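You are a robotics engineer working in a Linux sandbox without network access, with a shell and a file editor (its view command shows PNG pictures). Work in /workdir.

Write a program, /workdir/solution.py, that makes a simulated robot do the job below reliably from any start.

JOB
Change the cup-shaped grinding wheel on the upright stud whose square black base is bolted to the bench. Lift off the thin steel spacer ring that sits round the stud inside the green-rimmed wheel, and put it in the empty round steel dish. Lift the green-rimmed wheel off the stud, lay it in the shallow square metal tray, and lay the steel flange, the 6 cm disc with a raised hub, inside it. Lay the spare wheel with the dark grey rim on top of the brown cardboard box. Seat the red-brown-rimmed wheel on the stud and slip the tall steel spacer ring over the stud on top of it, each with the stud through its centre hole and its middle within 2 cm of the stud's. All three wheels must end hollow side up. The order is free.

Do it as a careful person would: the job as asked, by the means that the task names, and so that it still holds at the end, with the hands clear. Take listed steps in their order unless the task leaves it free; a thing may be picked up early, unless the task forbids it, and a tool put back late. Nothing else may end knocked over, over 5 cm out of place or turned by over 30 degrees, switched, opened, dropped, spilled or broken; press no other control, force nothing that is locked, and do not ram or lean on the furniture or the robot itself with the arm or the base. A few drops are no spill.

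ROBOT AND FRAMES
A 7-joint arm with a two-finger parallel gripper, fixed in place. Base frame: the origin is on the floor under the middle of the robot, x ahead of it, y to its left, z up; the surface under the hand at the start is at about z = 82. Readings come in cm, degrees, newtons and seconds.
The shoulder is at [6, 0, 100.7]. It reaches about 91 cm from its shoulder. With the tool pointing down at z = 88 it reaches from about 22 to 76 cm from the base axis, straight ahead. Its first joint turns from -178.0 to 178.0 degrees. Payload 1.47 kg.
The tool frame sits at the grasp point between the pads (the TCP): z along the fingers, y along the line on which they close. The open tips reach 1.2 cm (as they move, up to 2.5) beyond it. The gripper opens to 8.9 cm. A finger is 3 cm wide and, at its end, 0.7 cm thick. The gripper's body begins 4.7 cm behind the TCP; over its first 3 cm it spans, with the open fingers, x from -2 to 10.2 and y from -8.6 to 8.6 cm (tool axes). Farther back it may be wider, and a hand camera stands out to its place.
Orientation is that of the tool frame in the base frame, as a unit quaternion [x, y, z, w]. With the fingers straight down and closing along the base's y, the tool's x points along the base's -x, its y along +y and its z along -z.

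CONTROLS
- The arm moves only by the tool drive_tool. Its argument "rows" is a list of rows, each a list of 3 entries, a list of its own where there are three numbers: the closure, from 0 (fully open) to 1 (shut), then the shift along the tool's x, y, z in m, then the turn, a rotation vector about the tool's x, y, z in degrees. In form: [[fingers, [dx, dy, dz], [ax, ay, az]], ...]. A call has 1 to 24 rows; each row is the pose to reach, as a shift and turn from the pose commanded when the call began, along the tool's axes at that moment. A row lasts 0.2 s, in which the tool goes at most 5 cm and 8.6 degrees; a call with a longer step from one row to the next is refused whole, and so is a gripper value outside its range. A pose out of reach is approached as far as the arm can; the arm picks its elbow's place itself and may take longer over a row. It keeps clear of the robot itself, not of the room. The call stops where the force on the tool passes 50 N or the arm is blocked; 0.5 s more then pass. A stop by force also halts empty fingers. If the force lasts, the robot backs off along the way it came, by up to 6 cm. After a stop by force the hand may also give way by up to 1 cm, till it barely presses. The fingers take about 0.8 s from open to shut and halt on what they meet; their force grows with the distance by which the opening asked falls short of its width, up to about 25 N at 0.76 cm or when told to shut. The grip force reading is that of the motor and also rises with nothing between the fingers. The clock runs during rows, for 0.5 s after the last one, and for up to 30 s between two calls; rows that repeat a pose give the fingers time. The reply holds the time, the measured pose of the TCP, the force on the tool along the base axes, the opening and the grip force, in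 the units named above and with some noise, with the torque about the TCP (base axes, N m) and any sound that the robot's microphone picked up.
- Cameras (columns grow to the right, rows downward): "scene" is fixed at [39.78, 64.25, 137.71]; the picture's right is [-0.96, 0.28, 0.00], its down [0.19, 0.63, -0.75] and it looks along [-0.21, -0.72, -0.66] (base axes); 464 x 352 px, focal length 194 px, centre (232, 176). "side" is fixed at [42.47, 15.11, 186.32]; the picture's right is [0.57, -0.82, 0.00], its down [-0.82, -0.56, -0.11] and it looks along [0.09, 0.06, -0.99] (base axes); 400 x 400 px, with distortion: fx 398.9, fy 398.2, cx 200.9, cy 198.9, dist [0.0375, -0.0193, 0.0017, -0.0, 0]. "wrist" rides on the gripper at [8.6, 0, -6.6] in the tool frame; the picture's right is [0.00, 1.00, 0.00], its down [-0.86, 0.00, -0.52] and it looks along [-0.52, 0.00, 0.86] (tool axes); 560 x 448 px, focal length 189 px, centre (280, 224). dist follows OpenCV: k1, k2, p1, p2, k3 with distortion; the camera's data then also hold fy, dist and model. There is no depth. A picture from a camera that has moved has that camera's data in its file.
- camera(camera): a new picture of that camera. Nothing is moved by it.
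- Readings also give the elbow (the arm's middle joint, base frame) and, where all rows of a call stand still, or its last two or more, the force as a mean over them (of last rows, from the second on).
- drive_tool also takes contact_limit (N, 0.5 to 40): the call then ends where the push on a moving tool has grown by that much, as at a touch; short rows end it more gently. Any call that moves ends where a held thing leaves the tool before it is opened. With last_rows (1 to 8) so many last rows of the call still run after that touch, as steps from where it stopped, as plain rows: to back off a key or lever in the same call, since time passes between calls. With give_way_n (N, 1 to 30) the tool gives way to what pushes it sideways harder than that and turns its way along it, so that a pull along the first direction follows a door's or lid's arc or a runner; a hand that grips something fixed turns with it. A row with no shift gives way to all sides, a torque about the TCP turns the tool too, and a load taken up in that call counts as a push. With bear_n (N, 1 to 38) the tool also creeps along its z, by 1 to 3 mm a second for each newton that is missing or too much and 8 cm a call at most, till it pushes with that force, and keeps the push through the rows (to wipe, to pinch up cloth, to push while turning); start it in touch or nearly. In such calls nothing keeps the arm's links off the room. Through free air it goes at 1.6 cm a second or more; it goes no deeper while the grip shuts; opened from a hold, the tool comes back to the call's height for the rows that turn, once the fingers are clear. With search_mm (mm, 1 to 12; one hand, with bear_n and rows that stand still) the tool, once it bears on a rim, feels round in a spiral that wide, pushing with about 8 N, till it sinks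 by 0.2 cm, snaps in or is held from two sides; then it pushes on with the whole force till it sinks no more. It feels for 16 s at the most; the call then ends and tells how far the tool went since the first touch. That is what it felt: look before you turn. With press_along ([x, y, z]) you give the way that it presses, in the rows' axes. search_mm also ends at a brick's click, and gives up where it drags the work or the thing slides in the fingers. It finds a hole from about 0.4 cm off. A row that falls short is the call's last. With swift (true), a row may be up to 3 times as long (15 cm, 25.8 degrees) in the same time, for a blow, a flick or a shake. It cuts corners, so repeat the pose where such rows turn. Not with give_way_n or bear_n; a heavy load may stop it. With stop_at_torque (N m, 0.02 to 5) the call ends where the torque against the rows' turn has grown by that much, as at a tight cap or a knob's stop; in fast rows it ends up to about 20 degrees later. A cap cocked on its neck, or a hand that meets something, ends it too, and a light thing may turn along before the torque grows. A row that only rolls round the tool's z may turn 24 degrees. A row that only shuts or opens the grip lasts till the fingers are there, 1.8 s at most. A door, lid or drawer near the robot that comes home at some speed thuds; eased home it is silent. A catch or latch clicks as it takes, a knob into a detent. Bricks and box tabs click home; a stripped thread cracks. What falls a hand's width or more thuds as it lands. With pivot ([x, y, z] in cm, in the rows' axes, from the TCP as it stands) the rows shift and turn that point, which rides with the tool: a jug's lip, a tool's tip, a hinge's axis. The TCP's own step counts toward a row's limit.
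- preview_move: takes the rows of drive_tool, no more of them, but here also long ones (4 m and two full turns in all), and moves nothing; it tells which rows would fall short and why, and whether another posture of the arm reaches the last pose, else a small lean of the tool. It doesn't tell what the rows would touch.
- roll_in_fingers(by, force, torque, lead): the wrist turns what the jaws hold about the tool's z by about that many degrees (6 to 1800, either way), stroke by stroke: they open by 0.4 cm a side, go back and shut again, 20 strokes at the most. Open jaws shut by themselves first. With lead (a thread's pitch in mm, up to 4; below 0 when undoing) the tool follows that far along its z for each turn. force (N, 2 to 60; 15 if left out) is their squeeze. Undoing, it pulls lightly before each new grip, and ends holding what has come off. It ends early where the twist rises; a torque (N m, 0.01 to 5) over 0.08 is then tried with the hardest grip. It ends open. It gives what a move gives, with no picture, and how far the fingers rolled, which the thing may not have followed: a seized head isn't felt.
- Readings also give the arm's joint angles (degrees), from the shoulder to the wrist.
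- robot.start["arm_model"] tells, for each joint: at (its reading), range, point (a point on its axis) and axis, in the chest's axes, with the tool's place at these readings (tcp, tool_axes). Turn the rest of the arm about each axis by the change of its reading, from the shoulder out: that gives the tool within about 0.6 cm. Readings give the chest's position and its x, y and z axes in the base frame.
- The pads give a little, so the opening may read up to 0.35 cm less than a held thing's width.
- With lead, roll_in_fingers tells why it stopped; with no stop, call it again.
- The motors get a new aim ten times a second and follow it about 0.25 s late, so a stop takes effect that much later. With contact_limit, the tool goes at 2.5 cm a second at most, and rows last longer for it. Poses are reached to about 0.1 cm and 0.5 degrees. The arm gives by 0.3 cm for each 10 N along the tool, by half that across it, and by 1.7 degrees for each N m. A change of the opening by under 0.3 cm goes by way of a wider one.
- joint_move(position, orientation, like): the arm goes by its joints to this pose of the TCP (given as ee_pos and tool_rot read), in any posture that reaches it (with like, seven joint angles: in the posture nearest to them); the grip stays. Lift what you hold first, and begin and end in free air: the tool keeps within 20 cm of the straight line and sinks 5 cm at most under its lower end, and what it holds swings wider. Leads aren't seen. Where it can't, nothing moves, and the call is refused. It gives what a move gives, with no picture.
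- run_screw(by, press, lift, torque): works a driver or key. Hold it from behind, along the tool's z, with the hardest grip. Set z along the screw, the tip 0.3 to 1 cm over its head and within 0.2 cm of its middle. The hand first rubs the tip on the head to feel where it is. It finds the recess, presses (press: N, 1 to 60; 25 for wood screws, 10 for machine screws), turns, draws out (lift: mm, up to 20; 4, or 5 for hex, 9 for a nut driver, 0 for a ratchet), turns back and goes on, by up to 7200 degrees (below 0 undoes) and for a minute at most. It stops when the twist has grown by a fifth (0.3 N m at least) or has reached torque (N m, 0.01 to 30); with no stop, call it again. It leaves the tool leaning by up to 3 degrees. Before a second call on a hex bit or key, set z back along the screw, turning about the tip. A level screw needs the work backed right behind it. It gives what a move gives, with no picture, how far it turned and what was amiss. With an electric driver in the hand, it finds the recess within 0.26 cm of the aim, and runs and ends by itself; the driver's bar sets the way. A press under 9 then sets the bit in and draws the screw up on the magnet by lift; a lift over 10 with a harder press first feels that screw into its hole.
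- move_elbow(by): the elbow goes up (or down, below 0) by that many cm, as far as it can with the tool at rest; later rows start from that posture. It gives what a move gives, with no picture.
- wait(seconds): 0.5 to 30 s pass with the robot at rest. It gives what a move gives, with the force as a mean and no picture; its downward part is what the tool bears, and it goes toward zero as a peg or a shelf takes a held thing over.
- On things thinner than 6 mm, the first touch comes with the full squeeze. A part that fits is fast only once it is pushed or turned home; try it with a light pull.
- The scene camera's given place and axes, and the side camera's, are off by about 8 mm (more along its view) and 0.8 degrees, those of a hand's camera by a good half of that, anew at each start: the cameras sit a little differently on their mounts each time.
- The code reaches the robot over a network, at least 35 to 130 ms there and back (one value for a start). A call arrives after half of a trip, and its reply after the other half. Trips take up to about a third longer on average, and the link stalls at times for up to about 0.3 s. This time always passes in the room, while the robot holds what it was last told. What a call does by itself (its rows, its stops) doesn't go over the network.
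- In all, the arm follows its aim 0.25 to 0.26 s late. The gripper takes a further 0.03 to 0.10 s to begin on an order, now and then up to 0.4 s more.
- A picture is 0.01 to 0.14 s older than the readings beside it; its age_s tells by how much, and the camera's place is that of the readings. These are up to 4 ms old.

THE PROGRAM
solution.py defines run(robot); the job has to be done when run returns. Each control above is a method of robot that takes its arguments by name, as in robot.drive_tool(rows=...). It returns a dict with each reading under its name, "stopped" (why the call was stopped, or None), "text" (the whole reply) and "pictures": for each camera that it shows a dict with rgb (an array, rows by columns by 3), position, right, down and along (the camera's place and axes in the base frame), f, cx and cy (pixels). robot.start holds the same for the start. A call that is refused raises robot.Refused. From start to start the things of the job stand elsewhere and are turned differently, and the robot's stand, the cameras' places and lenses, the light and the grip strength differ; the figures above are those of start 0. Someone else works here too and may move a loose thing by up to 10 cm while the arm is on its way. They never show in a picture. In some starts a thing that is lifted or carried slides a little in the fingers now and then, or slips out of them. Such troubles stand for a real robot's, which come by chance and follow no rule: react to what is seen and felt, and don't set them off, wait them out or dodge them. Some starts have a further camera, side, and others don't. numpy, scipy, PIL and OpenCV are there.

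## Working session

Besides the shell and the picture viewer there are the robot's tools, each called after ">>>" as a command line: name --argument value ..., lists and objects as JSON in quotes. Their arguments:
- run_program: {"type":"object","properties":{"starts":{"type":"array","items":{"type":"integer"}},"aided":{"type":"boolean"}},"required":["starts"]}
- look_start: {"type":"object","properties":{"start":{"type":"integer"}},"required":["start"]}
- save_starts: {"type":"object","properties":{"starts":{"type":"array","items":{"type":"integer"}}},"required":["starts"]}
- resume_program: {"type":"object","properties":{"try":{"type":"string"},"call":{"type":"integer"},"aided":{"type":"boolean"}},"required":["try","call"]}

Start 0 reads:
clock: 0.0
ee_pos: [23.83, 42.93, 111.95]
tool_rot: [0.0, 1.0, 0.0, 0.0]
ft_force: [0.1, -0.5, -0.3]
wrist_torque: [-0.01, 0.03, -0.02]
grip_width: 8.89
gripper_force: 0.0
joint angles: [67.1, -1.7, 0.4, 93.8, 0.0, 87.9, -112.5]
elbow: [7.59, 3.88, 130.04]
chest position: [-0.02, 0.0, 100.69]
chest axes: [[1.0, -0.0002, 0.0], [0.0002, 1.0, 0.0], [0.0, 0.0, 1.0]]
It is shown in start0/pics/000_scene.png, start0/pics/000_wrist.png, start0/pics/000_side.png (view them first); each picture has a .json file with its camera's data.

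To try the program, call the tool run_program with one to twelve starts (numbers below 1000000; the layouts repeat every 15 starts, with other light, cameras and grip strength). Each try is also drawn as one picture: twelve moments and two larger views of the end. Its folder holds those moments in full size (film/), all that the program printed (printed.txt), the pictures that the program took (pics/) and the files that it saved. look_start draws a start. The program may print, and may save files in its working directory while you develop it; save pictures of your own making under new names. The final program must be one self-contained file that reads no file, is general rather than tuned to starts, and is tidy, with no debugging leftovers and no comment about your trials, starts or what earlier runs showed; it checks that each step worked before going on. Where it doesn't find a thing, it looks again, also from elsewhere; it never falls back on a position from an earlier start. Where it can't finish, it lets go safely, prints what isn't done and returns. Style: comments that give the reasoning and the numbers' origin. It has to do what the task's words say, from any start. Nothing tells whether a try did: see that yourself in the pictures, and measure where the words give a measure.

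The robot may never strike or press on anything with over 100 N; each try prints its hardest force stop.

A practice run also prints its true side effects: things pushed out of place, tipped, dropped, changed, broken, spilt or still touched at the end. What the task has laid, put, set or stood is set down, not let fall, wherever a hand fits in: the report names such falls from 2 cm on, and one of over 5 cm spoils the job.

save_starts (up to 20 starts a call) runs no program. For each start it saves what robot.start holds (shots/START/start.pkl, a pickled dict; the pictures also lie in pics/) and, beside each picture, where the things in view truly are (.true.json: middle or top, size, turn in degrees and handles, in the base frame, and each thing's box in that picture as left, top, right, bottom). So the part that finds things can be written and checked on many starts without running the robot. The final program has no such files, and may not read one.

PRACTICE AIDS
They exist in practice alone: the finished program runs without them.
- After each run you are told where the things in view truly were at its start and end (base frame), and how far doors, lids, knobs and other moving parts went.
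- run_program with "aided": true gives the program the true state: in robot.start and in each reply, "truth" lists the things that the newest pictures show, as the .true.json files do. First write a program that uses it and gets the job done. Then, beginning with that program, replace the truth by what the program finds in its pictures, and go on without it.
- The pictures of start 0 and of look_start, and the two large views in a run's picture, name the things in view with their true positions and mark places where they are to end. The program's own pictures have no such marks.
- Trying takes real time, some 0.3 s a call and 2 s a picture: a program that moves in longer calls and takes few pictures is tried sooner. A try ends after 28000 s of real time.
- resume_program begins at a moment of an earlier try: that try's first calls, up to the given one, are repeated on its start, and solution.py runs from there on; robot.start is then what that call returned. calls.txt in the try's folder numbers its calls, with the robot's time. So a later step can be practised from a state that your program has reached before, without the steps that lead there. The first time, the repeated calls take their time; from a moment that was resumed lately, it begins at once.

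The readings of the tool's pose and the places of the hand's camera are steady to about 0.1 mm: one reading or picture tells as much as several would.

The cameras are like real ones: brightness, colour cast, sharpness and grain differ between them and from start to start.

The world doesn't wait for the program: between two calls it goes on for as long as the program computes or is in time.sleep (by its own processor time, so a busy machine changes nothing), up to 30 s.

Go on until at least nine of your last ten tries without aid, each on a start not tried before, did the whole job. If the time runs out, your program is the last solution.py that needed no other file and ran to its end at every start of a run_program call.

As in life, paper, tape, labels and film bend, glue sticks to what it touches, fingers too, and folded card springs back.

```bash
cd /workdir; ls -laR . | head -50; for f in start0/pics/*.json; do echo $f; cat $f; echo; done; nproc; free -g; python3 -c "import cv2, scipy, numpy, sys; print(cv2.__version__, scipy.__version__, numpy.__version__, sys.version)"; pip list 2>/dev/null
```

```text
.:
total 16
drwxr-xr-x  4 agent agent 4096 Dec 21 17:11 .
drwxr-xr-x 22 root  root  4096 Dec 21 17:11 ..
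drwxr-xr-x  2 agent agent 4096 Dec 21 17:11 pics
drwxr-xr-x  3 agent agent 4096 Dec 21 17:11 start0

./pics:
total 8
drwxr-xr-x 2 agent agent 4096 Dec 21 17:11 .
drwxr-xr-x 4 agent agent 4096 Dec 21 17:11 ..

./start0:
total 12
drwxr-xr-x 3 agent agent 4096 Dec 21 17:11 .
drwxr-xr-x 4 agent agent 4096 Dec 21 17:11 ..
drwxr-xr-x 2 agent agent 4096 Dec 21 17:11 pics

./start0/pics:
total 920
drwxr-xr-x 2 agent agent   4096 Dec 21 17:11 .
drwxr-xr-x 3 agent agent   4096 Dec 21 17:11 ..
-rw-r--r-- 1 agent agent    196 Jan  1  1970 000_scene.json
-rw-r--r-- 1 agent agent 277139 Jan  1  1970 000_scene.png
-rw-r--r-- 1 agent agent    272 Jan  1  1970 000_side.json
-rw-r--r-- 1 agent agent 264874 Jan  1  1970 000_side.png
-rw-r--r-- 1 agent agent    191 Jan  1  1970 000_wrist.json
-rw-r--r-- 1 agent agent 376587 Jan  1  1970 000_wrist.png
start0/pics/000_scene.json
{"position": [39.78, 64.25, 137.71], "right": [-0.9597, 0.2811, 0.0], "down": [0.1856, 0.6334, -0.7512], "along": [-0.2112, -0.7209, -0.6601], "f": 194.1, "cx": 232.0, "cy": 176.0, "age_s": 0.045}
start0/pics/000_side.json
{"position": [42.47, 15.11, 186.32], "right": [0.5669, -0.8238, 0.0], "down": [-0.8191, -0.5637, -0.1067], "along": [0.0879, 0.0605, -0.9943], "f": 398.9, "cx": 200.9, "cy": 198.9, "fy": 398.2, "dist": [0.0375, -0.0193, 0.0017, -0.0, 0], "model": "radial", "age_s": 0.051}
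start0/pics/000_wrist.json
{"position": [15.2, 42.89, 118.6], "right": [0.0028, 1.0, -0.0014], "down": [0.8566, -0.0016, 0.516], "along": [0.516, -0.0027, -0.8566], "f": 189.4, "cx": 280.0, "cy": 224.0, "age_s": 0.028}
2
               total        used        free      shared  buff/cache   available
Mem:               3           0           3           0           0           3
Swap:              0           0           0
4.12.0 1.16.1 2.3.5 3.13.15 (main, Aug  5 2026, 12:25:43) [GCC 15.3.0]
```

View /workdir/start0/pics/000_scene.png

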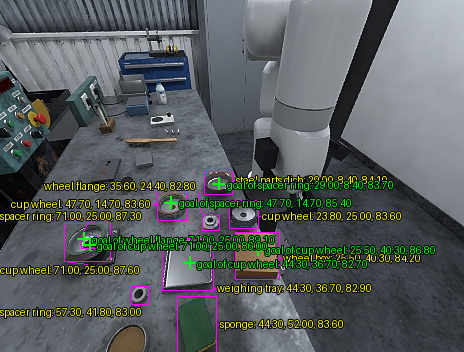

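View /workdir/start0/pics/000_wrist.png

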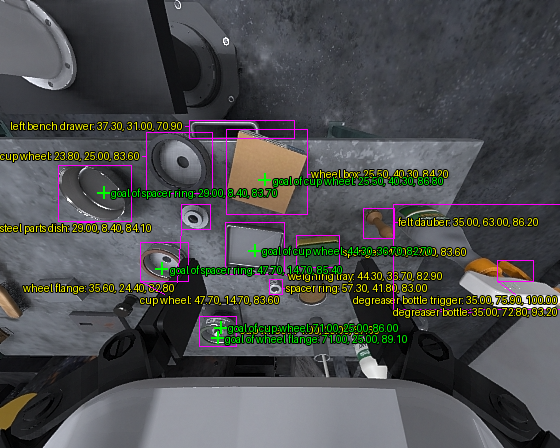

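View /workdir/start0/pics/000_side.png

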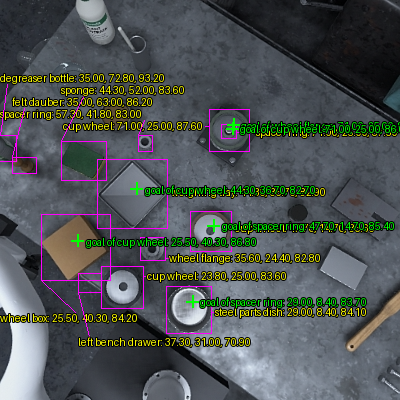

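>>> save_starts --starts '[0,1,2,3,4,5,6,7,8,9,10,11,12,13,14]'

```text
shots/0: start.pkl, pics/000_scene.true.json, pics/000_wrist.true.json, pics/000_side.true.json
shots/1: start.pkl, pics/000_scene.true.json, pics/000_wrist.true.json, pics/000_side.true.json
shots/2: start.pkl, pics/000_scene.true.json, pics/000_wrist.true.json, pics/000_side.true.json
shots/3: start.pkl, pics/000_scene.true.json, pics/000_wrist.true.json, pics/000_side.true.json
shots/4: start.pkl, pics/000_scene.true.json, pics/000_wrist.true.json, pics/000_side.true.json
shots/5: start.pkl, pics/000_scene.true.json, pics/000_wrist.true.json, pics/000_side.true.json
shots/6: start.pkl, pics/000_scene.true.json, pics/000_wrist.true.json, pics/000_side.true.json
shots/7: start.pkl, pics/000_scene.true.json, pics/000_wrist.true.json, pics/000_side.true.json
shots/8: start.pkl, pics/000_scene.true.json, pics/000_wrist.true.json, pics/000_side.true.json
shots/9: start.pkl, pics/000_scene.true.json, pics/000_wrist.true.json, pics/000_side.true.json
shots/10: start.pkl, pics/000_scene.true.json, pics/000_wrist.true.json, pics/000_side.true.json
shots/11: start.pkl, pics/000_scene.true.json, pics/000_wrist.true.json, pics/000_side.true.json
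shots/12: start.pkl, pics/000_scene.true.json, pics/000_wrist.true.json, pics/000_side.true.json
shots/13: start.pkl, pics/000_scene.true.json, pics/000_wrist.true.json, pics/000_side.true.json
shots/14: start.pkl, pics/000_scene.true.json, pics/000_wrist.true.json, pics/000_side.true.json
```

```bash
cd /workdir; ls -R shots/0; cat shots/0/pics/000_wrist.true.json; echo; cat shots/0/pics/000_scene.true.json; echo; python3 -c "
import pickle
d=pickle.load(open('shots/0/start.pkl','rb'))
for k,v in d.items():
    if k=='pictures':
        for c,p in v.items(): print(c,{a:(b.shape if hasattr(b,'shape') and b.ndim==3 else b) for a,b in p.items()})
    else: print(k,repr(v))
"
```

```text
shots/0:
pics
start.pkl

shots/0/pics:
000_scene.json
000_scene.png
000_scene.true.json
000_side.json
000_side.png
000_side.true.json
000_wrist.json
000_wrist.png
000_wrist.true.json
{"time_s": 0.0, "things": [{"name": "spacer ring", "centre": [71.0, 25.0, 87.3], "size": [3.6, 3.6, 0.8], "yaw": -90.0, "tilt": 0, "foot_top_z": [86.9, 87.7]}, {"name": "steel parts dish", "centre": [29.0, 8.4, 84.1], "size": [11.0, 10.7, 4.2], "yaw": 153.0, "tilt": 0, "foot_top_z": [82.0, 86.2], "box": [58, 165, 131, 221]}, {"name": "cup wheel", "centre": [71.0, 25.0, 87.6], "size": [10.1, 10.1, 3.3], "yaw": -90.0, "tilt": 0, "foot_top_z": [86.0, 89.3], "box": [199, 316, 236, 346]}, {"name": "weighing tray", "centre": [44.3, 36.7, 82.9], "size": [13.0, 13.0, 1.8], "yaw": 171.0, "tilt": 0, "foot_top_z": [82.0, 83.8], "box": [225, 222, 284, 274]}, {"name": "wheel flange", "centre": [35.6, 24.4, 82.8], "size": [6.0, 6.0, 1.6], "yaw": 103.0, "tilt": 0, "foot_top_z": [82.0, 83.6], "box": [181, 204, 210, 229]}, {"name": "cup wheel", "centre": [23.8, 25.0, 83.6], "size": [10.1, 10.1, 3.3], "yaw": -90.0, "tilt": 0,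 "foot_top_z": [82.0, 85.3], "box": [146, 132, 212, 193]}, {"name": "wheel box", "centre": [25.5, 40.3, 84.2], "size": [11.5, 11.5, 4.5], "yaw": -108.0, "tilt": 0, "foot_top_z": [82.0, 86.5], "box": [226, 129, 307, 214]}, {"name": "cup wheel", "centre": [47.7, 14.7, 83.6], "size": [10.1, 10.1, 3.3], "yaw": -178.0, "tilt": 0, "foot_top_z": [82.0, 85.3], "box": [140, 242, 188, 281]}, {"name": "mounting stud seat", "top": [71.0, 25.0, 86.0], "size": [10.4, 10.4], "yaw": -90.0}, {"name": "spacer ring", "centre": [57.3, 41.8, 83.0], "size": [3.6, 3.6, 2.0], "yaw": -57.0, "tilt": 0, "foot_top_z": [82.0, 84.0], "box": [269, 279, 282, 294]}, {"name": "felt dauber", "centre": [35.0, 63.0, 86.2], "size": [3.2, 3.2, 8.4], "yaw": -90.0, "tilt": 0, "foot_top_z": [82.0, 90.4], "box": [363, 208, 394, 238]}, {"name": "sponge", "centre": [44.3, 52.0, 83.6], "corners": [[47.9, 48.0, 82.3], [46.7, 56.8, 82.3], [40.7, 56.0, 83.7], [42.0, 47.1, 84.9]], "top_z": 85.2, "box": [296, 235, 339, 267]}, {"name": "degreaser bottle trigger", "centre": [35.0, 75.9, 100.0], "handles": [[35.0, 76.6, 99.5]], "moves": "turns", "axis": [-1.0, 0.0, 0.0], "pivot": [35.0, 75.5, 102.3], "now": -0.0, "shut_open": [0.0, 20.0], "box": [497, 260, 533, 281]}, {"name": "degreaser bottle", "centre": [35.0, 72.8, 93.2], "size": [9.9, 5.2, 22.5], "yaw": -90.0, "tilt": 0, "foot_top_z": [82.0, 104.5], "box": [393, 204, 560, 309]}, {"name": "left bench drawer", "centre": [37.3, 31.0, 70.9], "handles": [[17.9, 31.0, 73.0]], "moves": "slides", "axis": [-1.0, 0.0, 0.0], "now": 0.0, "shut_open": [0.0, 36.0], "box": [189, 120, 294, 138]}]}
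{"time_s": 0.0, "things": [{"name": "spacer ring", "centre": [71.0, 25.0, 87.3], "size": [3.6, 3.6, 0.8], "yaw": -90.0, "tilt": 0, "foot_top_z": [86.9, 87.7], "box": [81, 235, 96, 248]}, {"name": "steel parts dish", "centre": [29.0, 8.4, 84.1], "size": [11.0, 10.7, 4.2], "yaw": 153.0, "tilt": 0, "foot_top_z": [82.0, 86.2], "box": [204, 171, 232, 194]}, {"name": "cup wheel", "centre": [71.0, 25.0, 87.6], "size": [10.1, 10.1, 3.3], "yaw": -90.0, "tilt": 0, "foot_top_z": [86.0, 89.3], "box": [64, 223, 110, 261]}, {"name": "weighing tray", "centre": [44.3, 36.7, 82.9], "size": [13.0, 13.0, 1.8], "yaw": 171.0, "tilt": 0, "foot_top_z": [82.0, 83.8], "box": [162, 238, 213, 290]}, {"name": "wheel flange", "centre": [35.6, 24.4, 82.8], "size": [6.0, 6.0, 1.6], "yaw": 103.0, "tilt": 0, "foot_top_z": [82.0, 83.6], "box": [202, 215, 219, 230]}, {"name": "cup wheel", "centre": [23.8, 25.0, 83.6], "size": [10.1, 10.1, 3.3], "yaw": -90.0, "tilt": 0, "foot_top_z": [82.0, 85.3], "box": [229, 200, 258, 228]}, {"name": "wheel box", "centre": [25.5, 40.3, 84.2], "size": [11.5, 11.5, 4.5], "yaw": -108.0, "tilt": 0, "foot_top_z": [82.0, 86.5], "box": [235, 232, 279, 279]}, {"name": "cup wheel", "centre": [47.7, 14.7, 83.6], "size": [10.1, 10.1, 3.3], "yaw": -178.0, "tilt": 0, "foot_top_z": [82.0, 85.3], "box": [157, 193, 187, 220]}, {"name": "mounting stud seat", "top": [71.0, 25.0, 86.0], "size": [10.4, 10.4], "yaw": -90.0}, {"name": "spacer ring", "centre": [57.3, 41.8, 83.0], "size": [3.6, 3.6, 2.0], "yaw": -57.0, "tilt": 0, "foot_top_z": [82.0, 84.0], "box": [131, 286, 148, 304]}, {"name": "felt dauber", "centre": [35.0, 63.0, 86.2], "size": [3.2, 3.2, 8.4], "yaw": -90.0, "tilt": 0, "foot_top_z": [82.0, 90.4]}, {"name": "sponge", "centre": [44.3, 52.0, 83.6], "corners": [[47.9, 48.0, 82.3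], [46.7, 56.8, 82.3], [40.7, 56.0, 83.7], [42.0, 47.1, 84.9]], "top_z": 85.2, "box": [177, 296, 216, 352]}, {"name": "degreaser bottle trigger", "centre": [35.0, 75.9, 100.0], "handles": [[35.0, 76.6, 99.5]], "moves": "turns", "axis": [-1.0, 0.0, 0.0], "pivot": [35.0, 75.5, 102.3], "now": -0.0, "shut_open": [0.0, 20.0]}, {"name": "degreaser bottle", "centre": [35.0, 72.8, 93.2], "size": [9.9, 5.2, 22.5], "yaw": -90.0, "tilt": 0, "foot_top_z": [82.0, 104.5]}, {"name": "left bench drawer", "centre": [37.3, 31.0, 70.9], "handles": [[17.9, 31.0, 73.0]], "moves": "slides", "axis": [-1.0, 0.0, 0.0], "now": 0.0, "shut_open": [0.0, 36.0]}]}
stopped None
text 'clock: 0.0\nee_pos: [23.83, 42.93, 111.95]\ntool_rot: [0.0, 1.0, 0.0, 0.0]\nft_force: [0.1, -0.5, -0.3]\nwrist_torque: [-0.01, 0.03, -0.02]\ngrip_width: 8.89\ngripper_force: 0.0\njoint angles: [67.1, -1.7, 0.4, 93.8, 0.0, 87.9, -112.5]\nelbow: [7.59, 3.88, 130.04]\nchest position: [-0.02, 0.0, 100.69]\nchest axes: [[1.0, -0.0002, 0.0], [0.0002, 1.0, 0.0], [0.0, 0.0, 1.0]]'
clock 0.0
ee_pos [23.83, 42.93, 111.95]
tool_rot [0.0, 1.0, 0.0, 0.0]
ft_force [0.1, -0.5, -0.3]
wrist_torque [-0.01, 0.03, -0.02]
grip_width 8.89
gripper_force 0.0
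joint angles [67.1, -1.7, 0.4, 93.8, 0.0, 87.9, -112.5]
elbow [7.59, 3.88, 130.04]
chest position [-0.02, 0.0, 100.69]
chest axes [[1.0, -0.0002, 0.0], [0.0002, 1.0, 0.0], [0.0, 0.0, 1.0]]
scene {'position': array([ 39.78,  64.25, 137.71]), 'right': array([-0.9597,  0.2811,  0.    ]), 'down': array([ 0.1856,  0.6334, -0.7512]), 'along': array([-0.2112, -0.7209, -0.6601]), 'f': 194.1, 'cx': 232.0, 'cy': 176.0, 'age_s': 0.045, 'rgb': (352, 464, 3)}
wrist {'position': array([ 15.2 ,  42.89, 118.6 ]), 'right': array([ 0.0028,  1.    , -0.0014]), 'down': array([ 0.8566, -0.0016,  0.516 ]), 'along': array([ 0.516 , -0.0027, -0.8566]), 'f': 189.4, 'cx': 280.0, 'cy': 224.0, 'age_s': 0.028, 'rgb': (448, 560, 3)}
side {'position': array([ 42.47,  15.11, 186.32]), 'right': array([ 0.5669, -0.8238,  0.    ]), 'down': array([-0.8191, -0.5637, -0.1067]), 'along': array([ 0.0879,  0.0605, -0.9943]), 'f': 398.9, 'cx': 200.9, 'cy': 198.9, 'fy': 398.2, 'dist': array([ 0.0375, -0.0193,  0.0017, -0.    ,  0.    ]), 'model': 'radial', 'age_s': 0.051, 'rgb': (400, 400, 3)}
arm_model {'at': [67.1, -1.69, 0.35, 93.78, 0.01, 87.9, -112.52], 'range': [[-175.0, 175.0], [-116.0, 118.0], [-175.0, 175.0], [-3.0, 181.0], [-175.0, 175.0], [-95.0, 178.0], [-175.0, 175.0]], 'point': [[6.0, 0.0, 0.0], [6.0, 0.0, 0.0], [5.66, -0.8, 29.29], [7.68, 4.05, 29.44], [20.91, 35.92, 35.94], [20.91, 35.92, 35.94], [23.82, 42.94, 26.24]], 'axis': [[0.0, 0.0, 1.0], [-0.9212, 0.3891, 0.0], [-0.0115, -0.0272, 0.9996], [-0.9236, 0.3834, -0.0002], [0.3832, 0.923, -0.0364], [-0.9236, 0.3834, 0.0001], [0.0, 0.0002, -1.0]], 'slides': [False, False, False, False, False, False, False], 'tcp': [23.82, 42.95, 11.26], 'tool_axes': [[-1.0, 0.0004, 0.0], [0.0004, 1.0, 0.0002], [0.0, 0.0002, -1.0]]}
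```

```bash
cd /workdir; cat > summ.py <<'E'
import pickle, json, glob, sys
for s in range(15):
    d=pickle.load(open(f'shots/{s}/start.pkl','rb'))
    print('==',s,d['ee_pos'],d['tool_rot'],d['joint angles'],d['chest position'], list(d['pictures']) if 'pictures' in d else '')
    print('   scene',d['pictures']['scene']['position'],d['pictures']['scene']['along'],d['pictures']['scene']['f'], 'wrist',d['pictures']['wrist']['position'],d['pictures']['wrist']['f'],d['pictures']['wrist'].get('dist'),d['pictures']['wrist']['rgb'].shape)
    seen={}
    for f in glob.glob(f'shots/{s}/pics/*.true.json'):
        for t in json.load(open(f))['things']:
            c=t.get('centre') or t.get('top')
            seen[(t['name'],tuple(c))]=t
    for k,t in sorted(seen.items()):
        print('   ',k,t.get('size'),t.get('yaw'),t.get('foot_top_z'))
E
python3 summ.py
```

```text
== 0 [23.83, 42.93, 111.95] [0.0, 1.0, 0.0, 0.0] [67.1, -1.7, 0.4, 93.8, 0.0, 87.9, -112.5] [-0.02, 0.0, 100.69] ['scene', 'wrist', 'side']
   scene [ 39.78  64.25 137.71] [-0.2112 -0.7209 -0.6601] 194.1 wrist [ 15.2   42.89 118.6 ] 189.4 None (448, 560, 3)
    ('cup wheel', (23.8, 25.0, 83.6)) [10.1, 10.1, 3.3] -90.0 [82.0, 85.3]
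    ('cup wheel', (47.7, 14.7, 83.6)) [10.1, 10.1, 3.3] -178.0 [82.0, 85.3]
    ('cup wheel', (71.0, 25.0, 87.6)) [10.1, 10.1, 3.3] -90.0 [86.0, 89.3]
    ('degreaser bottle', (35.0, 72.8, 93.2)) [9.9, 5.2, 22.5] -90.0 [82.0, 104.5]
    ('degreaser bottle trigger', (35.0, 75.9, 100.0)) None None None
    ('felt dauber', (35.0, 63.0, 86.2)) [3.2, 3.2, 8.4] -90.0 [82.0, 90.4]
    ('left bench drawer', (37.3, 31.0, 70.9)) None None None
    ('mounting stud seat', (71.0, 25.0, 86.0)) [10.4, 10.4] -90.0 None
    ('spacer ring', (57.3, 41.8, 83.0)) [3.6, 3.6, 2.0] -57.0 [82.0, 84.0]
    ('spacer ring', (71.0, 25.0, 87.3)) [3.6, 3.6, 0.8] -90.0 [86.9, 87.7]
    ('sponge', (44.3, 52.0, 83.6)) None None None
    ('steel parts dish', (29.0, 8.4, 84.1)) [11.0, 10.7, 4.2] 153.0 [82.0, 86.2]
    ('weighing tray', (44.3, 36.7, 82.9)) [13.0, 13.0, 1.8] 171.0 [82.0, 83.8]
    ('wheel box', (25.5, 40.3, 84.2)) [11.5, 11.5, 4.5] -108.0 [82.0, 86.5]
    ('wheel flange', (35.6, 24.4, 82.8)) [6.0, 6.0, 1.6] 103.0 [82.0, 83.6]
== 1 [37.61, -10.84, 109.81] [0.0, 1.0, 0.0, 0.0] [-85.6, -44.4, 42.4, 119.5, 28.3, 95.6, 130.6] [0.01, 0.01, 100.7] ['scene', 'wrist', 'side']
   scene [ 22.42  49.5  137.58] [ 0.3982 -0.4686 -0.7886] 183.9 wrist [ 29.04 -10.86 116.46] 189.4 None (448, 560, 3)
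    ('cup wheel', (26.8, 12.9, 83.6)) [10.1, 10.1, 3.3] -85.0 [82.0, 85.3]
    ('cup wheel', (57.6, -8.5, 83.6)) [10.1, 10.1, 3.3] -172.0 [82.0, 85.3]
    ('cup wheel', (71.0, 25.0, 87.6)) [10.1, 10.1, 3.3] -90.0 [86.0, 89.3]
    ('knurled flange nut', (73.0, -7.9, 84.4)) [4.2, 4.2, 4.8] -90.0 [82.0, 86.8]
    ('mounting stud seat', (71.0, 25.0, 86.0)) [10.4, 10.4] -90.0 None
    ('setting block', (68.0, -24.9, 83.2)) [10.0, 7.0, 2.5] -86.0 [82.0, 84.5]
    ('spacer ring', (65.4, 5.8, 83.0)) [3.6, 3.6, 2.0] -164.0 [82.0, 84.0]
    ('spacer ring', (71.0, 25.0, 87.3)) [3.6, 3.6, 0.8] -90.0 [86.9, 87.7]
    ('steel parts dish', (33.5, -5.6, 84.1)) [11.0, 10.7, 4.2] -140.0 [82.0, 86.2]
    ('weighing tray', (31.5, 27.5, 82.9)) [13.0, 13.0, 1.8] 76.0 [82.0, 83.8]
    ('wheel box', (40.8, 47.6, 84.2)) [11.5, 11.5, 4.5] 67.0 [82.0, 86.5]
    ('wheel flange', (43.4, 10.2, 82.8)) [6.0, 6.0, 1.6] 76.0 [82.0, 83.6]
== 2 [32.78, 32.66, 119.04] [0.0, 1.0, 0.0, 0.0] [49.4, -6.0, 1.1, 86.5, 0.1, 99.5, -129.4] [-0.0, 0.02, 100.7] ['scene', 'wrist', 'side']
   scene [  5.66  64.57 137.71] [ 0.6216 -0.4162 -0.6636] 212.7 wrist [ 24.06  32.67 125.67] 189.4 None (448, 560, 3)
    ('cup wheel', (24.9, 21.0, 83.6)) [10.1, 10.1, 3.3] -19.0 [82.0, 85.3]
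    ('cup wheel', (63.9, -1.3, 83.6)) [10.1, 10.1, 3.3] -92.0 [82.0, 85.3]
    ('cup wheel', (71.0, 25.0, 87.6)) [10.1, 10.1, 3.3] -90.0 [86.0, 89.3]
    ('mounting stud seat', (71.0, 25.0, 86.0)) [10.4, 10.4] -90.0 None
    ('spacer ring', (68.7, 36.8, 83.0)) [3.6, 3.6, 2.0] 98.0 [82.0, 84.0]
    ('spacer ring', (71.0, 25.0, 87.3)) [3.6, 3.6, 0.8] -90.0 [86.9, 87.7]
    ('steel parts dish', (43.2, 14.6, 84.1)) [11.0, 10.7, 4.2] 93.0 [82.0, 86.2]
    ('weighing tray', (55.0, 41.6, 82.9)) [13.0, 13.0, 1.8] -90.0 [82.0, 83.8]
    ('wheel box', (30.0, 50.5, 84.2)) [11.5, 11.5, 4.5] 36.0 [82.0, 86.5]
    ('wheel flange', (53.3, 26.6, 82.8)) [6.0, 6.0, 1.6] 113.0 [82.0, 83.6]
== 3 [27.9, 36.92, 119.67] [0.0, 1.0, 0.0, 0.0] [58.7, -4.1, 0.6, 83.3, 0.0, 100.8, -120.7] [-0.0, -0.02, 100.7] ['scene', 'wrist', 'side']
   scene [ 40.11 -64.06 153.95] [ 0.1001  0.8953 -0.434 ] 189.2 wrist [ 19.31  36.86 126.31] 189.4 None (448, 560, 3)
    ('cup wheel', (52.6, -12.0, 83.6)) [10.1, 10.1, 3.3] -167.0 [82.0, 85.3]
    ('cup wheel', (75.0, 25.5, 87.6)) [10.1, 10.1, 3.3] -45.0 [86.0, 89.3]
    ('cup wheel', (77.0, 5.7, 83.6)) [10.1, 10.1, 3.3] -120.0 [82.0, 85.3]
    ('degreaser bottle', (15.7, 33.8, 93.2)) [9.9, 5.2, 22.5] -45.0 [82.0, 104.5]
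    ('felt dauber', (22.6, 26.9, 86.2)) [3.2, 3.2, 8.4] -45.0 [82.0, 90.4]
    ('measuring jug', (45.1, 56.4, 89.2)) [17.3, 12.0, 14.5] 155.0 [82.0, 96.5]
    ('mounting stud seat', (75.0, 25.5, 86.0)) [10.4, 10.4] -45.0 None
    ('spacer ring', (65.2, 40.2, 83.0)) [3.6, 3.6, 2.0] -44.0 [82.0, 84.0]
    ('spacer ring', (75.0, 25.5, 87.3)) [3.6, 3.6, 0.8] -45.0 [86.9, 87.7]
    ('sponge', (46.2, 34.9, 83.6)) None None None
    ('steel parts dish', (77.4, -17.2, 84.1)) [11.0, 10.7, 4.2] -103.0 [82.0, 86.2]
    ('weighing tray', (53.6, 20.4, 82.9)) [13.0, 13.0, 1.8] 84.0 [82.0, 83.8]
    ('wheel box', (32.2, 7.1, 84.2)) [11.5, 11.5, 4.5] 166.0 [82.0, 86.5]
    ('wheel flange', (64.6, 10.7, 82.8)) [6.0, 6.0, 1.6] -166.0 [82.0, 83.6]
== 4 [41.85, -6.05, 118.87] [0.0, 1.0, 0.0, 0.0] [-95.6, -40.7, 48.8, 95.4, 31.7, 110.9, 137.7] [-0.01, 0.01, 100.71] ['scene', 'wrist', 'side']
   scene [ 22.26 -64.15 137.84] [ 0.245   0.8074 -0.5367] 179.8 wrist [ 33.07  -6.07 125.5 ] 189.4 None (448, 560, 3)
    ('cup wheel', (24.7, 21.3, 83.6)) [10.1, 10.1, 3.3] -105.0 [82.0, 85.3]
    ('cup wheel', (60.9, 14.0, 83.6)) [10.1, 10.1, 3.3] 168.0 [82.0, 85.3]
    ('cup wheel', (71.0, 25.0, 87.6)) [10.1, 10.1, 3.3] -90.0 [86.0, 89.3]
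    ('knurled flange nut', (69.4, -1.0, 84.4)) [4.2, 4.2, 4.8] -90.0 [82.0, 86.8]
    ('mounting stud seat', (71.0, 25.0, 86.0)) [10.4, 10.4] -90.0 None
    ('setting block', (64.4, -18.0, 83.2)) [10.0, 7.0, 2.5] -86.0 [82.0, 84.5]
    ('spacer ring', (47.4, 2.8, 83.0)) [3.6, 3.6, 2.0] 147.0 [82.0, 84.0]
    ('spacer ring', (71.0, 25.0, 87.3)) [3.6, 3.6, 0.8] -90.0 [86.9, 87.7]
    ('steel parts dish', (42.2, -14.2, 84.1)) [11.0, 10.7, 4.2] -57.0 [82.0, 86.2]
    ('weighing tray', (57.0, 35.7, 82.9)) [13.0, 13.0, 1.8] -9.0 [82.0, 83.8]
    ('wheel box', (32.0, 45.3, 84.2)) [11.5, 11.5, 4.5] -86.0 [82.0, 86.5]
    ('wheel flange', (43.8, 23.3, 82.8)) [6.0, 6.0, 1.6] 130.0 [82.0, 83.6]
== 5 [31.38, -6.48, 117.0] [0.0, 1.0, 0.0, 0.0] [-85.8, -53.2, 31.6, 113.0, 27.1, 113.2, 125.9] [-0.01, -0.01, 100.72] ['scene', 'wrist', 'side']
   scene [ 40.04  64.31 153.61] [ 0.0318 -0.6549 -0.755 ] 176.8 wrist [ 22.75  -6.4  123.62] 189.4 None (448, 560, 3)
    ('cup wheel', (29.3, 31.1, 83.6)) [10.1, 10.1, 3.3] -113.0 [82.0, 85.3]
    ('cup wheel', (62.9, 4.5, 83.6)) [10.1, 10.1, 3.3] 5.0 [82.0, 85.3]
    ('cup wheel', (71.0, 25.0, 87.6)) [10.1, 10.1, 3.3] -90.0 [86.0, 89.3]
    ('mounting stud seat', (71.0, 25.0, 86.0)) [10.4, 10.4] -90.0 None
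    ('spacer ring', (43.7, 34.3, 83.0)) [3.6, 3.6, 2.0] -76.0 [82.0, 84.0]
    ('spacer ring', (71.0, 25.0, 87.3)) [3.6, 3.6, 0.8] -90.0 [86.9, 87.7]
    ('steel parts dish', (40.9, 3.8, 84.1)) [11.0, 10.7, 4.2] 109.0 [82.0, 86.2]
    ('weighing tray', (74.1, 41.9, 82.9)) [13.0, 13.0, 1.8] 129.0 [82.0, 83.8]
    ('wheel box', (25.7, 48.7, 84.2)) [11.5, 11.5, 4.5] -161.0 [82.0, 86.5]
    ('wheel flange', (43.7, 25.3, 82.8)) [6.0, 6.0, 1.6] -86.0 [82.0, 83.6]
== 6 [31.24, 37.55, 118.84] [0.0, 1.0, 0.0, 0.0] [55.1, 0.0, 1.0, 80.2, 0.0, 99.9, -123.9] [-0.02, 0.01, 100.72] ['scene', 'wrist', 'side']
   scene [ 40.31 -49.32 153.66] [ 0.2887  0.6445 -0.708 ] 185.9 wrist [ 22.66  37.53 125.47] 189.4 None (448, 560, 3)
    ('cup wheel', (31.1, 26.1, 83.6)) [10.1, 10.1, 3.3] 180.0 [82.0, 85.3]
    ('cup wheel', (57.2, 20.1, 83.6)) [10.1, 10.1, 3.3] -96.0 [82.0, 85.3]
    ('cup wheel', (71.0, 25.0, 87.6)) [10.1, 10.1, 3.3] -90.0 [86.0, 89.3]
    ('degreaser bottle', (35.0, 72.8, 93.2)) [9.9, 5.2, 22.5] -90.0 [82.0, 104.5]
    ('degreaser bottle trigger', (35.0, 75.9, 100.0)) None None None
    ('felt dauber', (35.0, 63.0, 86.2)) [3.2, 3.2, 8.4] -90.0 [82.0, 90.4]
    ('mounting stud seat', (71.0, 25.0, 86.0)) [10.4, 10.4] -90.0 None
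    ('spacer ring', (61.0, 30.8, 83.0)) [3.6, 3.6, 2.0] 76.0 [82.0, 84.0]
    ('spacer ring', (71.0, 25.0, 87.3)) [3.6, 3.6, 0.8] -90.0 [86.9, 87.7]
    ('sponge', (49.4, 52.0, 83.6)) None None None
    ('steel parts dish', (34.0, -13.9, 84.1)) [11.0, 10.7, 4.2] -22.0 [82.0, 86.2]
    ('weighing tray', (50.9, 39.0, 82.9)) [13.0, 13.0, 1.8] -90.0 [82.0, 83.8]
    ('wheel box', (27.8, 42.7, 84.2)) [11.5, 11.5, 4.5] 3.0 [82.0, 86.5]
    ('wheel flange', (46.0, 14.0, 82.8)) [6.0, 6.0, 1.6] -100.0 [82.0, 83.6]
== 7 [43.28, -17.13, 114.79] [0.0, 1.0, 0.0, 0.0] [-42.3, -11.6, 15.0, 99.0, 3.0, 92.2, 152.6] [0.01, -0.01, 100.71] ['scene', 'wrist', 'side']
   scene [  5.11  64.21 137.72] [ 0.0997 -0.7548 -0.6483] 176.6 wrist [ 34.67 -17.19 121.44] 189.4 None (448, 560, 3)
    ('bolt', (43.7, -42.5, 82.9)) [5.8, 2.0, 1.7] -95.0 [82.0, 83.7]
    ('bolt', (46.9, -43.3, 82.9)) [5.8, 2.0, 1.7] -87.0 [82.0, 83.7]
    ('bolt', (50.1, -44.1, 82.9)) [5.8, 2.0, 1.7] -79.0 [82.0, 83.7]
    ('cup wheel', (29.9, 9.2, 83.6)) [10.1, 10.1, 3.3] 23.0 [82.0, 85.3]
    ('cup wheel', (51.6, -0.9, 83.6)) [10.1, 10.1, 3.3] -8.0 [82.0, 85.3]
    ('cup wheel', (71.0, 25.0, 87.6)) [10.1, 10.1, 3.3] -90.0 [86.0, 89.3]
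    ('knurled flange nut', (66.2, -1.0, 84.4)) [4.2, 4.2, 4.8] -90.0 [82.0, 86.8]
    ('mounting stud seat', (71.0, 25.0, 86.0)) [10.4, 10.4] -90.0 None
    ('setting block', (61.2, -18.0, 83.2)) [10.0, 7.0, 2.5] -86.0 [82.0, 84.5]
    ('spacer ring', (68.4, 33.2, 83.0)) [3.6, 3.6, 2.0] 125.0 [82.0, 84.0]
    ('spacer ring', (71.0, 25.0, 87.3)) [3.6, 3.6, 0.8] -90.0 [86.9, 87.7]
    ('steel parts dish', (32.7, -6.7, 84.1)) [11.0, 10.7, 4.2] 47.0 [82.0, 86.2]
    ('weighing tray', (49.6, 31.9, 82.9)) [13.0, 13.0, 1.8] -60.0 [82.0, 83.8]
    ('wheel box', (31.6, 47.6, 84.2)) [11.5, 11.5, 4.5] 84.0 [82.0, 86.5]
    ('wheel flange', (22.9, 35.8, 82.8)) [6.0, 6.0, 1.6] -164.0 [82.0, 83.6]
    ('wire brush', (58.2, -32.0, 84.0)) [26.6, 3.0, 4.0] -15.0 [82.0, 86.0]
== 8 [32.24, 31.33, 120.1] [0.0, 1.0, 0.0, 0.0] [49.0, -7.8, 0.9, 86.5, 0.1, 101.3, -130.1] [-0.0, -0.01, 100.69] ['scene', 'wrist', 'side']
   scene [  5.59 -49.49 153.7 ] [ 0.5622  0.4816 -0.6723] 217.6 wrist [ 23.7   31.38 126.75] 189.4 None (448, 560, 3)
    ('cup wheel', (24.1, 14.3, 83.6)) [10.1, 10.1, 3.3] 86.0 [82.0, 85.3]
    ('cup wheel', (51.2, -2.3, 83.6)) [10.1, 10.1, 3.3] -174.0 [82.0, 85.3]
    ('cup wheel', (71.0, 25.0, 87.6)) [10.1, 10.1, 3.3] -90.0 [86.0, 89.3]
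    ('mounting stud seat', (71.0, 25.0, 86.0)) [10.4, 10.4] -90.0 None
    ('spacer ring', (49.7, 17.2, 83.0)) [3.6, 3.6, 2.0] 94.0 [82.0, 84.0]
    ('spacer ring', (71.0, 25.0, 87.3)) [3.6, 3.6, 0.8] -90.0 [86.9, 87.7]
    ('steel parts dish', (27.7, -1.6, 84.1)) [11.0, 10.7, 4.2] 170.0 [82.0, 86.2]
    ('weighing tray', (53.3, 29.8, 82.9)) [13.0, 13.0, 1.8] 66.0 [82.0, 83.8]
    ('wheel box', (35.3, 31.4, 84.2)) [11.5, 11.5, 4.5] 48.0 [82.0, 86.5]
    ('wheel flange', (52.8, 9.2, 82.8)) [6.0, 6.0, 1.6] 110.0 [82.0, 83.6]
== 9 [35.91, 15.61, 116.05] [0.0, 1.0, 0.0, 0.0] [69.5, -28.9, -28.3, 107.9, -13.4, 97.8, -137.6] [0.0, -0.0, 100.69] ['scene', 'wrist', 'side']
   scene [  5.62 -49.45 137.76] [ 0.5907  0.5299 -0.6085] 196.8 wrist [ 27.34  15.68 122.69] 189.4 None (448, 560, 3)
    ('cup wheel', (46.9, 1.7, 83.6)) [10.1, 10.1, 3.3] 145.0 [82.0, 85.3]
    ('cup wheel', (64.9, -31.2, 83.6)) [10.1, 10.1, 3.3] 105.0 [82.0, 85.3]
    ('cup wheel', (76.0, 0.0, 87.6)) [10.1, 10.1, 3.3] -90.0 [86.0, 89.3]
    ('degreaser bottle', (40.0, 47.8, 93.2)) [9.9, 5.2, 22.5] -90.0 [82.0, 104.5]
    ('degreaser bottle trigger', (40.0, 50.9, 100.0)) None None None
    ('felt dauber', (40.0, 38.0, 86.2)) [3.2, 3.2, 8.4] -90.0 [82.0, 90.4]
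    ('mounting stud seat', (76.0, 0.0, 86.0)) [10.4, 10.4] -90.0 None
    ('spacer ring', (76.0, 0.0, 87.3)) [3.6, 3.6, 0.8] -90.0 [86.9, 87.7]
    ('spacer ring', (84.7, 13.4, 83.0)) [3.6, 3.6, 2.0] -126.0 [82.0, 84.0]
    ('sponge', (64.5, 27.0, 83.6)) None None None
    ('steel parts dish', (43.9, -26.0, 84.1)) [11.0, 10.7, 4.2] 103.0 [82.0, 86.2]
    ('weighing tray', (68.3, 13.7, 82.9)) [13.0, 13.0, 1.8] 4.0 [82.0, 83.8]
    ('wheel box', (40.4, 18.6, 84.2)) [11.5, 11.5, 4.5] -17.0 [82.0, 86.5]
    ('wheel flange', (61.3, -3.1, 82.8)) [6.0, 6.0, 1.6] 1.0 [82.0, 83.6]
== 10 [13.24, 33.21, 119.58] [0.0, 1.0, 0.0, 0.0] [77.5, -21.2, 0.1, 99.8, 0.0, 101.4, -102.4] [0.01, 0.02, 100.72] ['scene', 'wrist', 'side']
   scene [ 39.75  49.68 153.44] [-0.2388 -0.3079 -0.921 ] 206.2 wrist [  4.63  33.28 126.22] 189.4 None (448, 560, 3)
    ('cup wheel', (25.7, 41.6, 83.6)) [10.1, 10.1, 3.3] 21.0 [82.0, 85.3]
    ('cup wheel', (60.0, -10.1, 83.6)) [10.1, 10.1, 3.3] 15.0 [82.0, 85.3]
    ('cup wheel', (71.0, 25.0, 87.6)) [10.1, 10.1, 3.3] -90.0 [86.0, 89.3]
    ('mounting stud seat', (71.0, 25.0, 86.0)) [10.4, 10.4] -90.0 None
    ('spacer ring', (47.1, 29.8, 83.0)) [3.6, 3.6, 2.0] -98.0 [82.0, 84.0]
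    ('spacer ring', (71.0, 25.0, 87.3)) [3.6, 3.6, 0.8] -90.0 [86.9, 87.7]
    ('steel parts dish', (45.0, -0.8, 84.1)) [11.0, 10.7, 4.2] 180.0 [82.0, 86.2]
    ('weighing tray', (58.8, 39.0, 82.9)) [13.0, 13.0, 1.8] -90.0 [82.0, 83.8]
    ('wheel box', (43.5, 49.9, 84.2)) [11.5, 11.5, 4.5] -24.0 [82.0, 86.5]
    ('wheel flange', (26.2, 20.8, 82.8)) [6.0, 6.0, 1.6] 106.0 [82.0, 83.6]
== 11 [24.3, 34.81, 115.33] [0.0, 1.0, 0.0, 0.0] [58.0, -14.1, 3.5, 101.0, 0.9, 93.1, -118.5] [-0.0, 0.01, 100.68] ['scene', 'wrist', 'side']
   scene [ 40.03 -49.12 137.82] [ 0.0261  0.8337 -0.5516] 197.7 wrist [ 15.65  34.88 121.96] 189.4 None (448, 560, 3)
    ('cup wheel', (26.3, 16.9, 83.6)) [10.1, 10.1, 3.3] -81.0 [82.0, 85.3]
    ('cup wheel', (61.2, 10.6, 83.6)) [10.1, 10.1, 3.3] 25.0 [82.0, 85.3]
    ('cup wheel', (71.0, 25.0, 87.6)) [10.1, 10.1, 3.3] -90.0 [86.0, 89.3]
    ('felt dauber', (35.0, 63.0, 86.2)) [3.2, 3.2, 8.4] -90.0 [82.0, 90.4]
    ('mounting stud seat', (71.0, 25.0, 86.0)) [10.4, 10.4] -90.0 None
    ('spacer ring', (71.0, 25.0, 87.3)) [3.6, 3.6, 0.8] -90.0 [86.9, 87.7]
    ('spacer ring', (76.5, 15.3, 83.0)) [3.6, 3.6, 2.0] -87.0 [82.0, 84.0]
    ('sponge', (53.5, 47.2, 83.6)) None None None
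    ('steel parts dish', (52.0, -8.5, 84.1)) [11.0, 10.7, 4.2] 168.0 [82.0, 86.2]
    ('weighing tray', (51.0, 32.0, 82.9)) [13.0, 13.0, 1.8] 174.0 [82.0, 83.8]
    ('wheel box', (27.4, 36.5, 84.2)) [11.5, 11.5, 4.5] 82.0 [82.0, 86.5]
    ('wheel flange', (42.1, 11.5, 82.8)) [6.0, 6.0, 1.6] -150.0 [82.0, 83.6]
== 12 [45.33, -15.68, 117.0] [0.0, 1.0, 0.0, 0.0] [-59.8, -9.0, 33.5, 91.3, 5.0, 96.2, 153.9] [-0.01, 0.01, 100.7] ['scene', 'wrist', 'side']
   scene [  5.43  64.31 137.75] [ 0.4111 -0.6674 -0.621 ] 210.0 wrist [ 36.74 -15.69 123.66] 189.4 None (448, 560, 3)
    ('bolt', (45.6, -42.5, 82.9)) [5.8, 2.0, 1.7] -95.0 [82.0, 83.7]
    ('bolt', (48.8, -43.3, 82.9)) [5.8, 2.0, 1.7] -87.0 [82.0, 83.7]
    ('bolt', (52.0, -44.1, 82.9)) [5.8, 2.0, 1.7] -79.0 [82.0, 83.7]
    ('cup wheel', (24.2, 27.2, 83.6)) [10.1, 10.1, 3.3] -177.0 [82.0, 85.3]
    ('cup wheel', (42.6, -4.1, 83.6)) [10.1, 10.1, 3.3] -95.0 [82.0, 85.3]
    ('cup wheel', (71.0, 25.0, 87.6)) [10.1, 10.1, 3.3] -90.0 [86.0, 89.3]
    ('knurled flange nut', (68.1, -1.0, 84.4)) [4.2, 4.2, 4.8] -90.0 [82.0, 86.8]
    ('mounting stud seat', (71.0, 25.0, 86.0)) [10.4, 10.4] -90.0 None
    ('setting block', (63.1, -18.0, 83.2)) [10.0, 7.0, 2.5] -86.0 [82.0, 84.5]
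    ('spacer ring', (59.4, 20.6, 83.0)) [3.6, 3.6, 2.0] 21.0 [82.0, 84.0]
    ('spacer ring', (71.0, 25.0, 87.3)) [3.6, 3.6, 0.8] -90.0 [86.9, 87.7]
    ('steel parts dish', (28.2, 14.5, 84.1)) [11.0, 10.7, 4.2] 170.0 [82.0, 86.2]
    ('weighing tray', (62.1, 37.7, 82.9)) [13.0, 13.0, 1.8] 2.0 [82.0, 83.8]
    ('wheel box', (31.1, 46.3, 84.2)) [11.5, 11.5, 4.5] -118.0 [82.0, 86.5]
    ('wheel flange', (50.5, 21.6, 82.8)) [6.0, 6.0, 1.6] -162.0 [82.0, 83.6]
    ('wire brush', (60.1, -32.0, 84.0)) [26.6, 3.0, 4.0] -15.0 [82.0, 86.0]
== 13 [39.07, -2.03, 117.23] [0.001, 1.0, 0.0, 0.0] [-80.4, -43.7, 42.1, 104.2, 29.3, 108.6, 143.0] [-0.0, 0.0, 100.71] ['scene', 'wrist', 'side']
   scene [ 22.32  49.61 137.48] [ 0.3119 -0.3763 -0.8724] 155.5 wrist [ 30.46  -2.08 123.87] 189.4 None (448, 560, 3)
    ('cup wheel', (29.5, 10.9, 83.6)) [10.1, 10.1, 3.3] -48.0 [82.0, 85.3]
    ('cup wheel', (52.4, -3.6, 83.6)) [10.1, 10.1, 3.3] -121.0 [82.0, 85.3]
    ('cup wheel', (71.0, 25.0, 87.6)) [10.1, 10.1, 3.3] -90.0 [86.0, 89.3]
    ('knurled flange nut', (65.6, -1.0, 84.4)) [4.2, 4.2, 4.8] -90.0 [82.0, 86.8]
    ('mounting stud seat', (71.0, 25.0, 86.0)) [10.4, 10.4] -90.0 None
    ('setting block', (60.6, -18.0, 83.2)) [10.0, 7.0, 2.5] -86.0 [82.0, 84.5]
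    ('spacer ring', (47.2, 9.0, 83.0)) [3.6, 3.6, 2.0] -49.0 [82.0, 84.0]
    ('spacer ring', (71.0, 25.0, 87.3)) [3.6, 3.6, 0.8] -90.0 [86.9, 87.7]
    ('steel parts dish', (30.0, -6.1, 84.1)) [11.0, 10.7, 4.2] -19.0 [82.0, 86.2]
    ('weighing tray', (51.5, 36.6, 82.9)) [13.0, 13.0, 1.8] -77.0 [82.0, 83.8]
    ('wheel box', (27.8, 48.5, 84.2)) [11.5, 11.5, 4.5] 24.0 [82.0, 86.5]
    ('wheel flange', (57.8, 18.9, 82.8)) [6.0, 6.0, 1.6] -174.0 [82.0, 83.6]
== 14 [47.41, 24.59, 109.94] [0.0, 1.0, 0.0, 0.0] [27.0, 1.0, 3.8, 94.1, -0.1, 84.9, -149.2] [0.01, -0.0, 100.72] ['scene', 'wrist', 'side']
   scene [ 22.26 -49.24 153.73] [ 0.2422  0.7272 -0.6423] 219.3 wrist [ 38.76  24.65 116.57] 189.4 None (448, 560, 3)
    ('cup wheel', (39.9, 20.1, 83.6)) [10.1, 10.1, 3.3] 34.0 [82.0, 85.3]
    ('cup wheel', (47.3, 3.7, 83.6)) [10.1, 10.1, 3.3] 43.0 [82.0, 85.3]
    ('cup wheel', (71.0, 25.0, 87.6)) [10.1, 10.1, 3.3] -90.0 [86.0, 89.3]
    ('left bench drawer', (37.3, 31.0, 70.9)) None None None
    ('mounting stud seat', (71.0, 25.0, 86.0)) [10.4, 10.4] -90.0 None
    ('oil pad tin', (68.0, 47.7, 83.5)) [8.0, 8.0, 3.0] -90.0 [82.0, 85.0]
    ('spacer ring', (71.0, 25.0, 87.3)) [3.6, 3.6, 0.8] -90.0 [86.9, 87.7]
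    ('spacer ring', (72.1, 4.1, 83.0)) [3.6, 3.6, 2.0] 120.0 [82.0, 84.0]
    ('sponge', (53.5, 47.7, 83.6)) None None None
    ('steel parts dish', (52.0, -13.6, 84.1)) [11.0, 10.7, 4.2] -16.0 [82.0, 86.2]
    ('weighing tray', (55.0, 34.7, 82.9)) [13.0, 13.0, 1.8] -90.0 [82.0, 83.8]
    ('wheel box', (33.8, 35.9, 84.2)) [11.5, 11.5, 4.5] 113.0 [82.0, 86.5]
    ('wheel flange', (35.6, 3.1, 82.8)) [6.0, 6.0, 1.6] 4.0 [82.0, 83.6]
```

```bash
cd /workdir; mkdir -p v; python3 -c "
from PIL import Image
for c in ['wrist','scene','side']:
    im=Image.open(f'shots/0/pics/000_{c}.png'); im.resize((im.width*3,im.height*3),Image.LANCZOS).save(f'v/{c}0.png')
"
```

```text
(no output)
```

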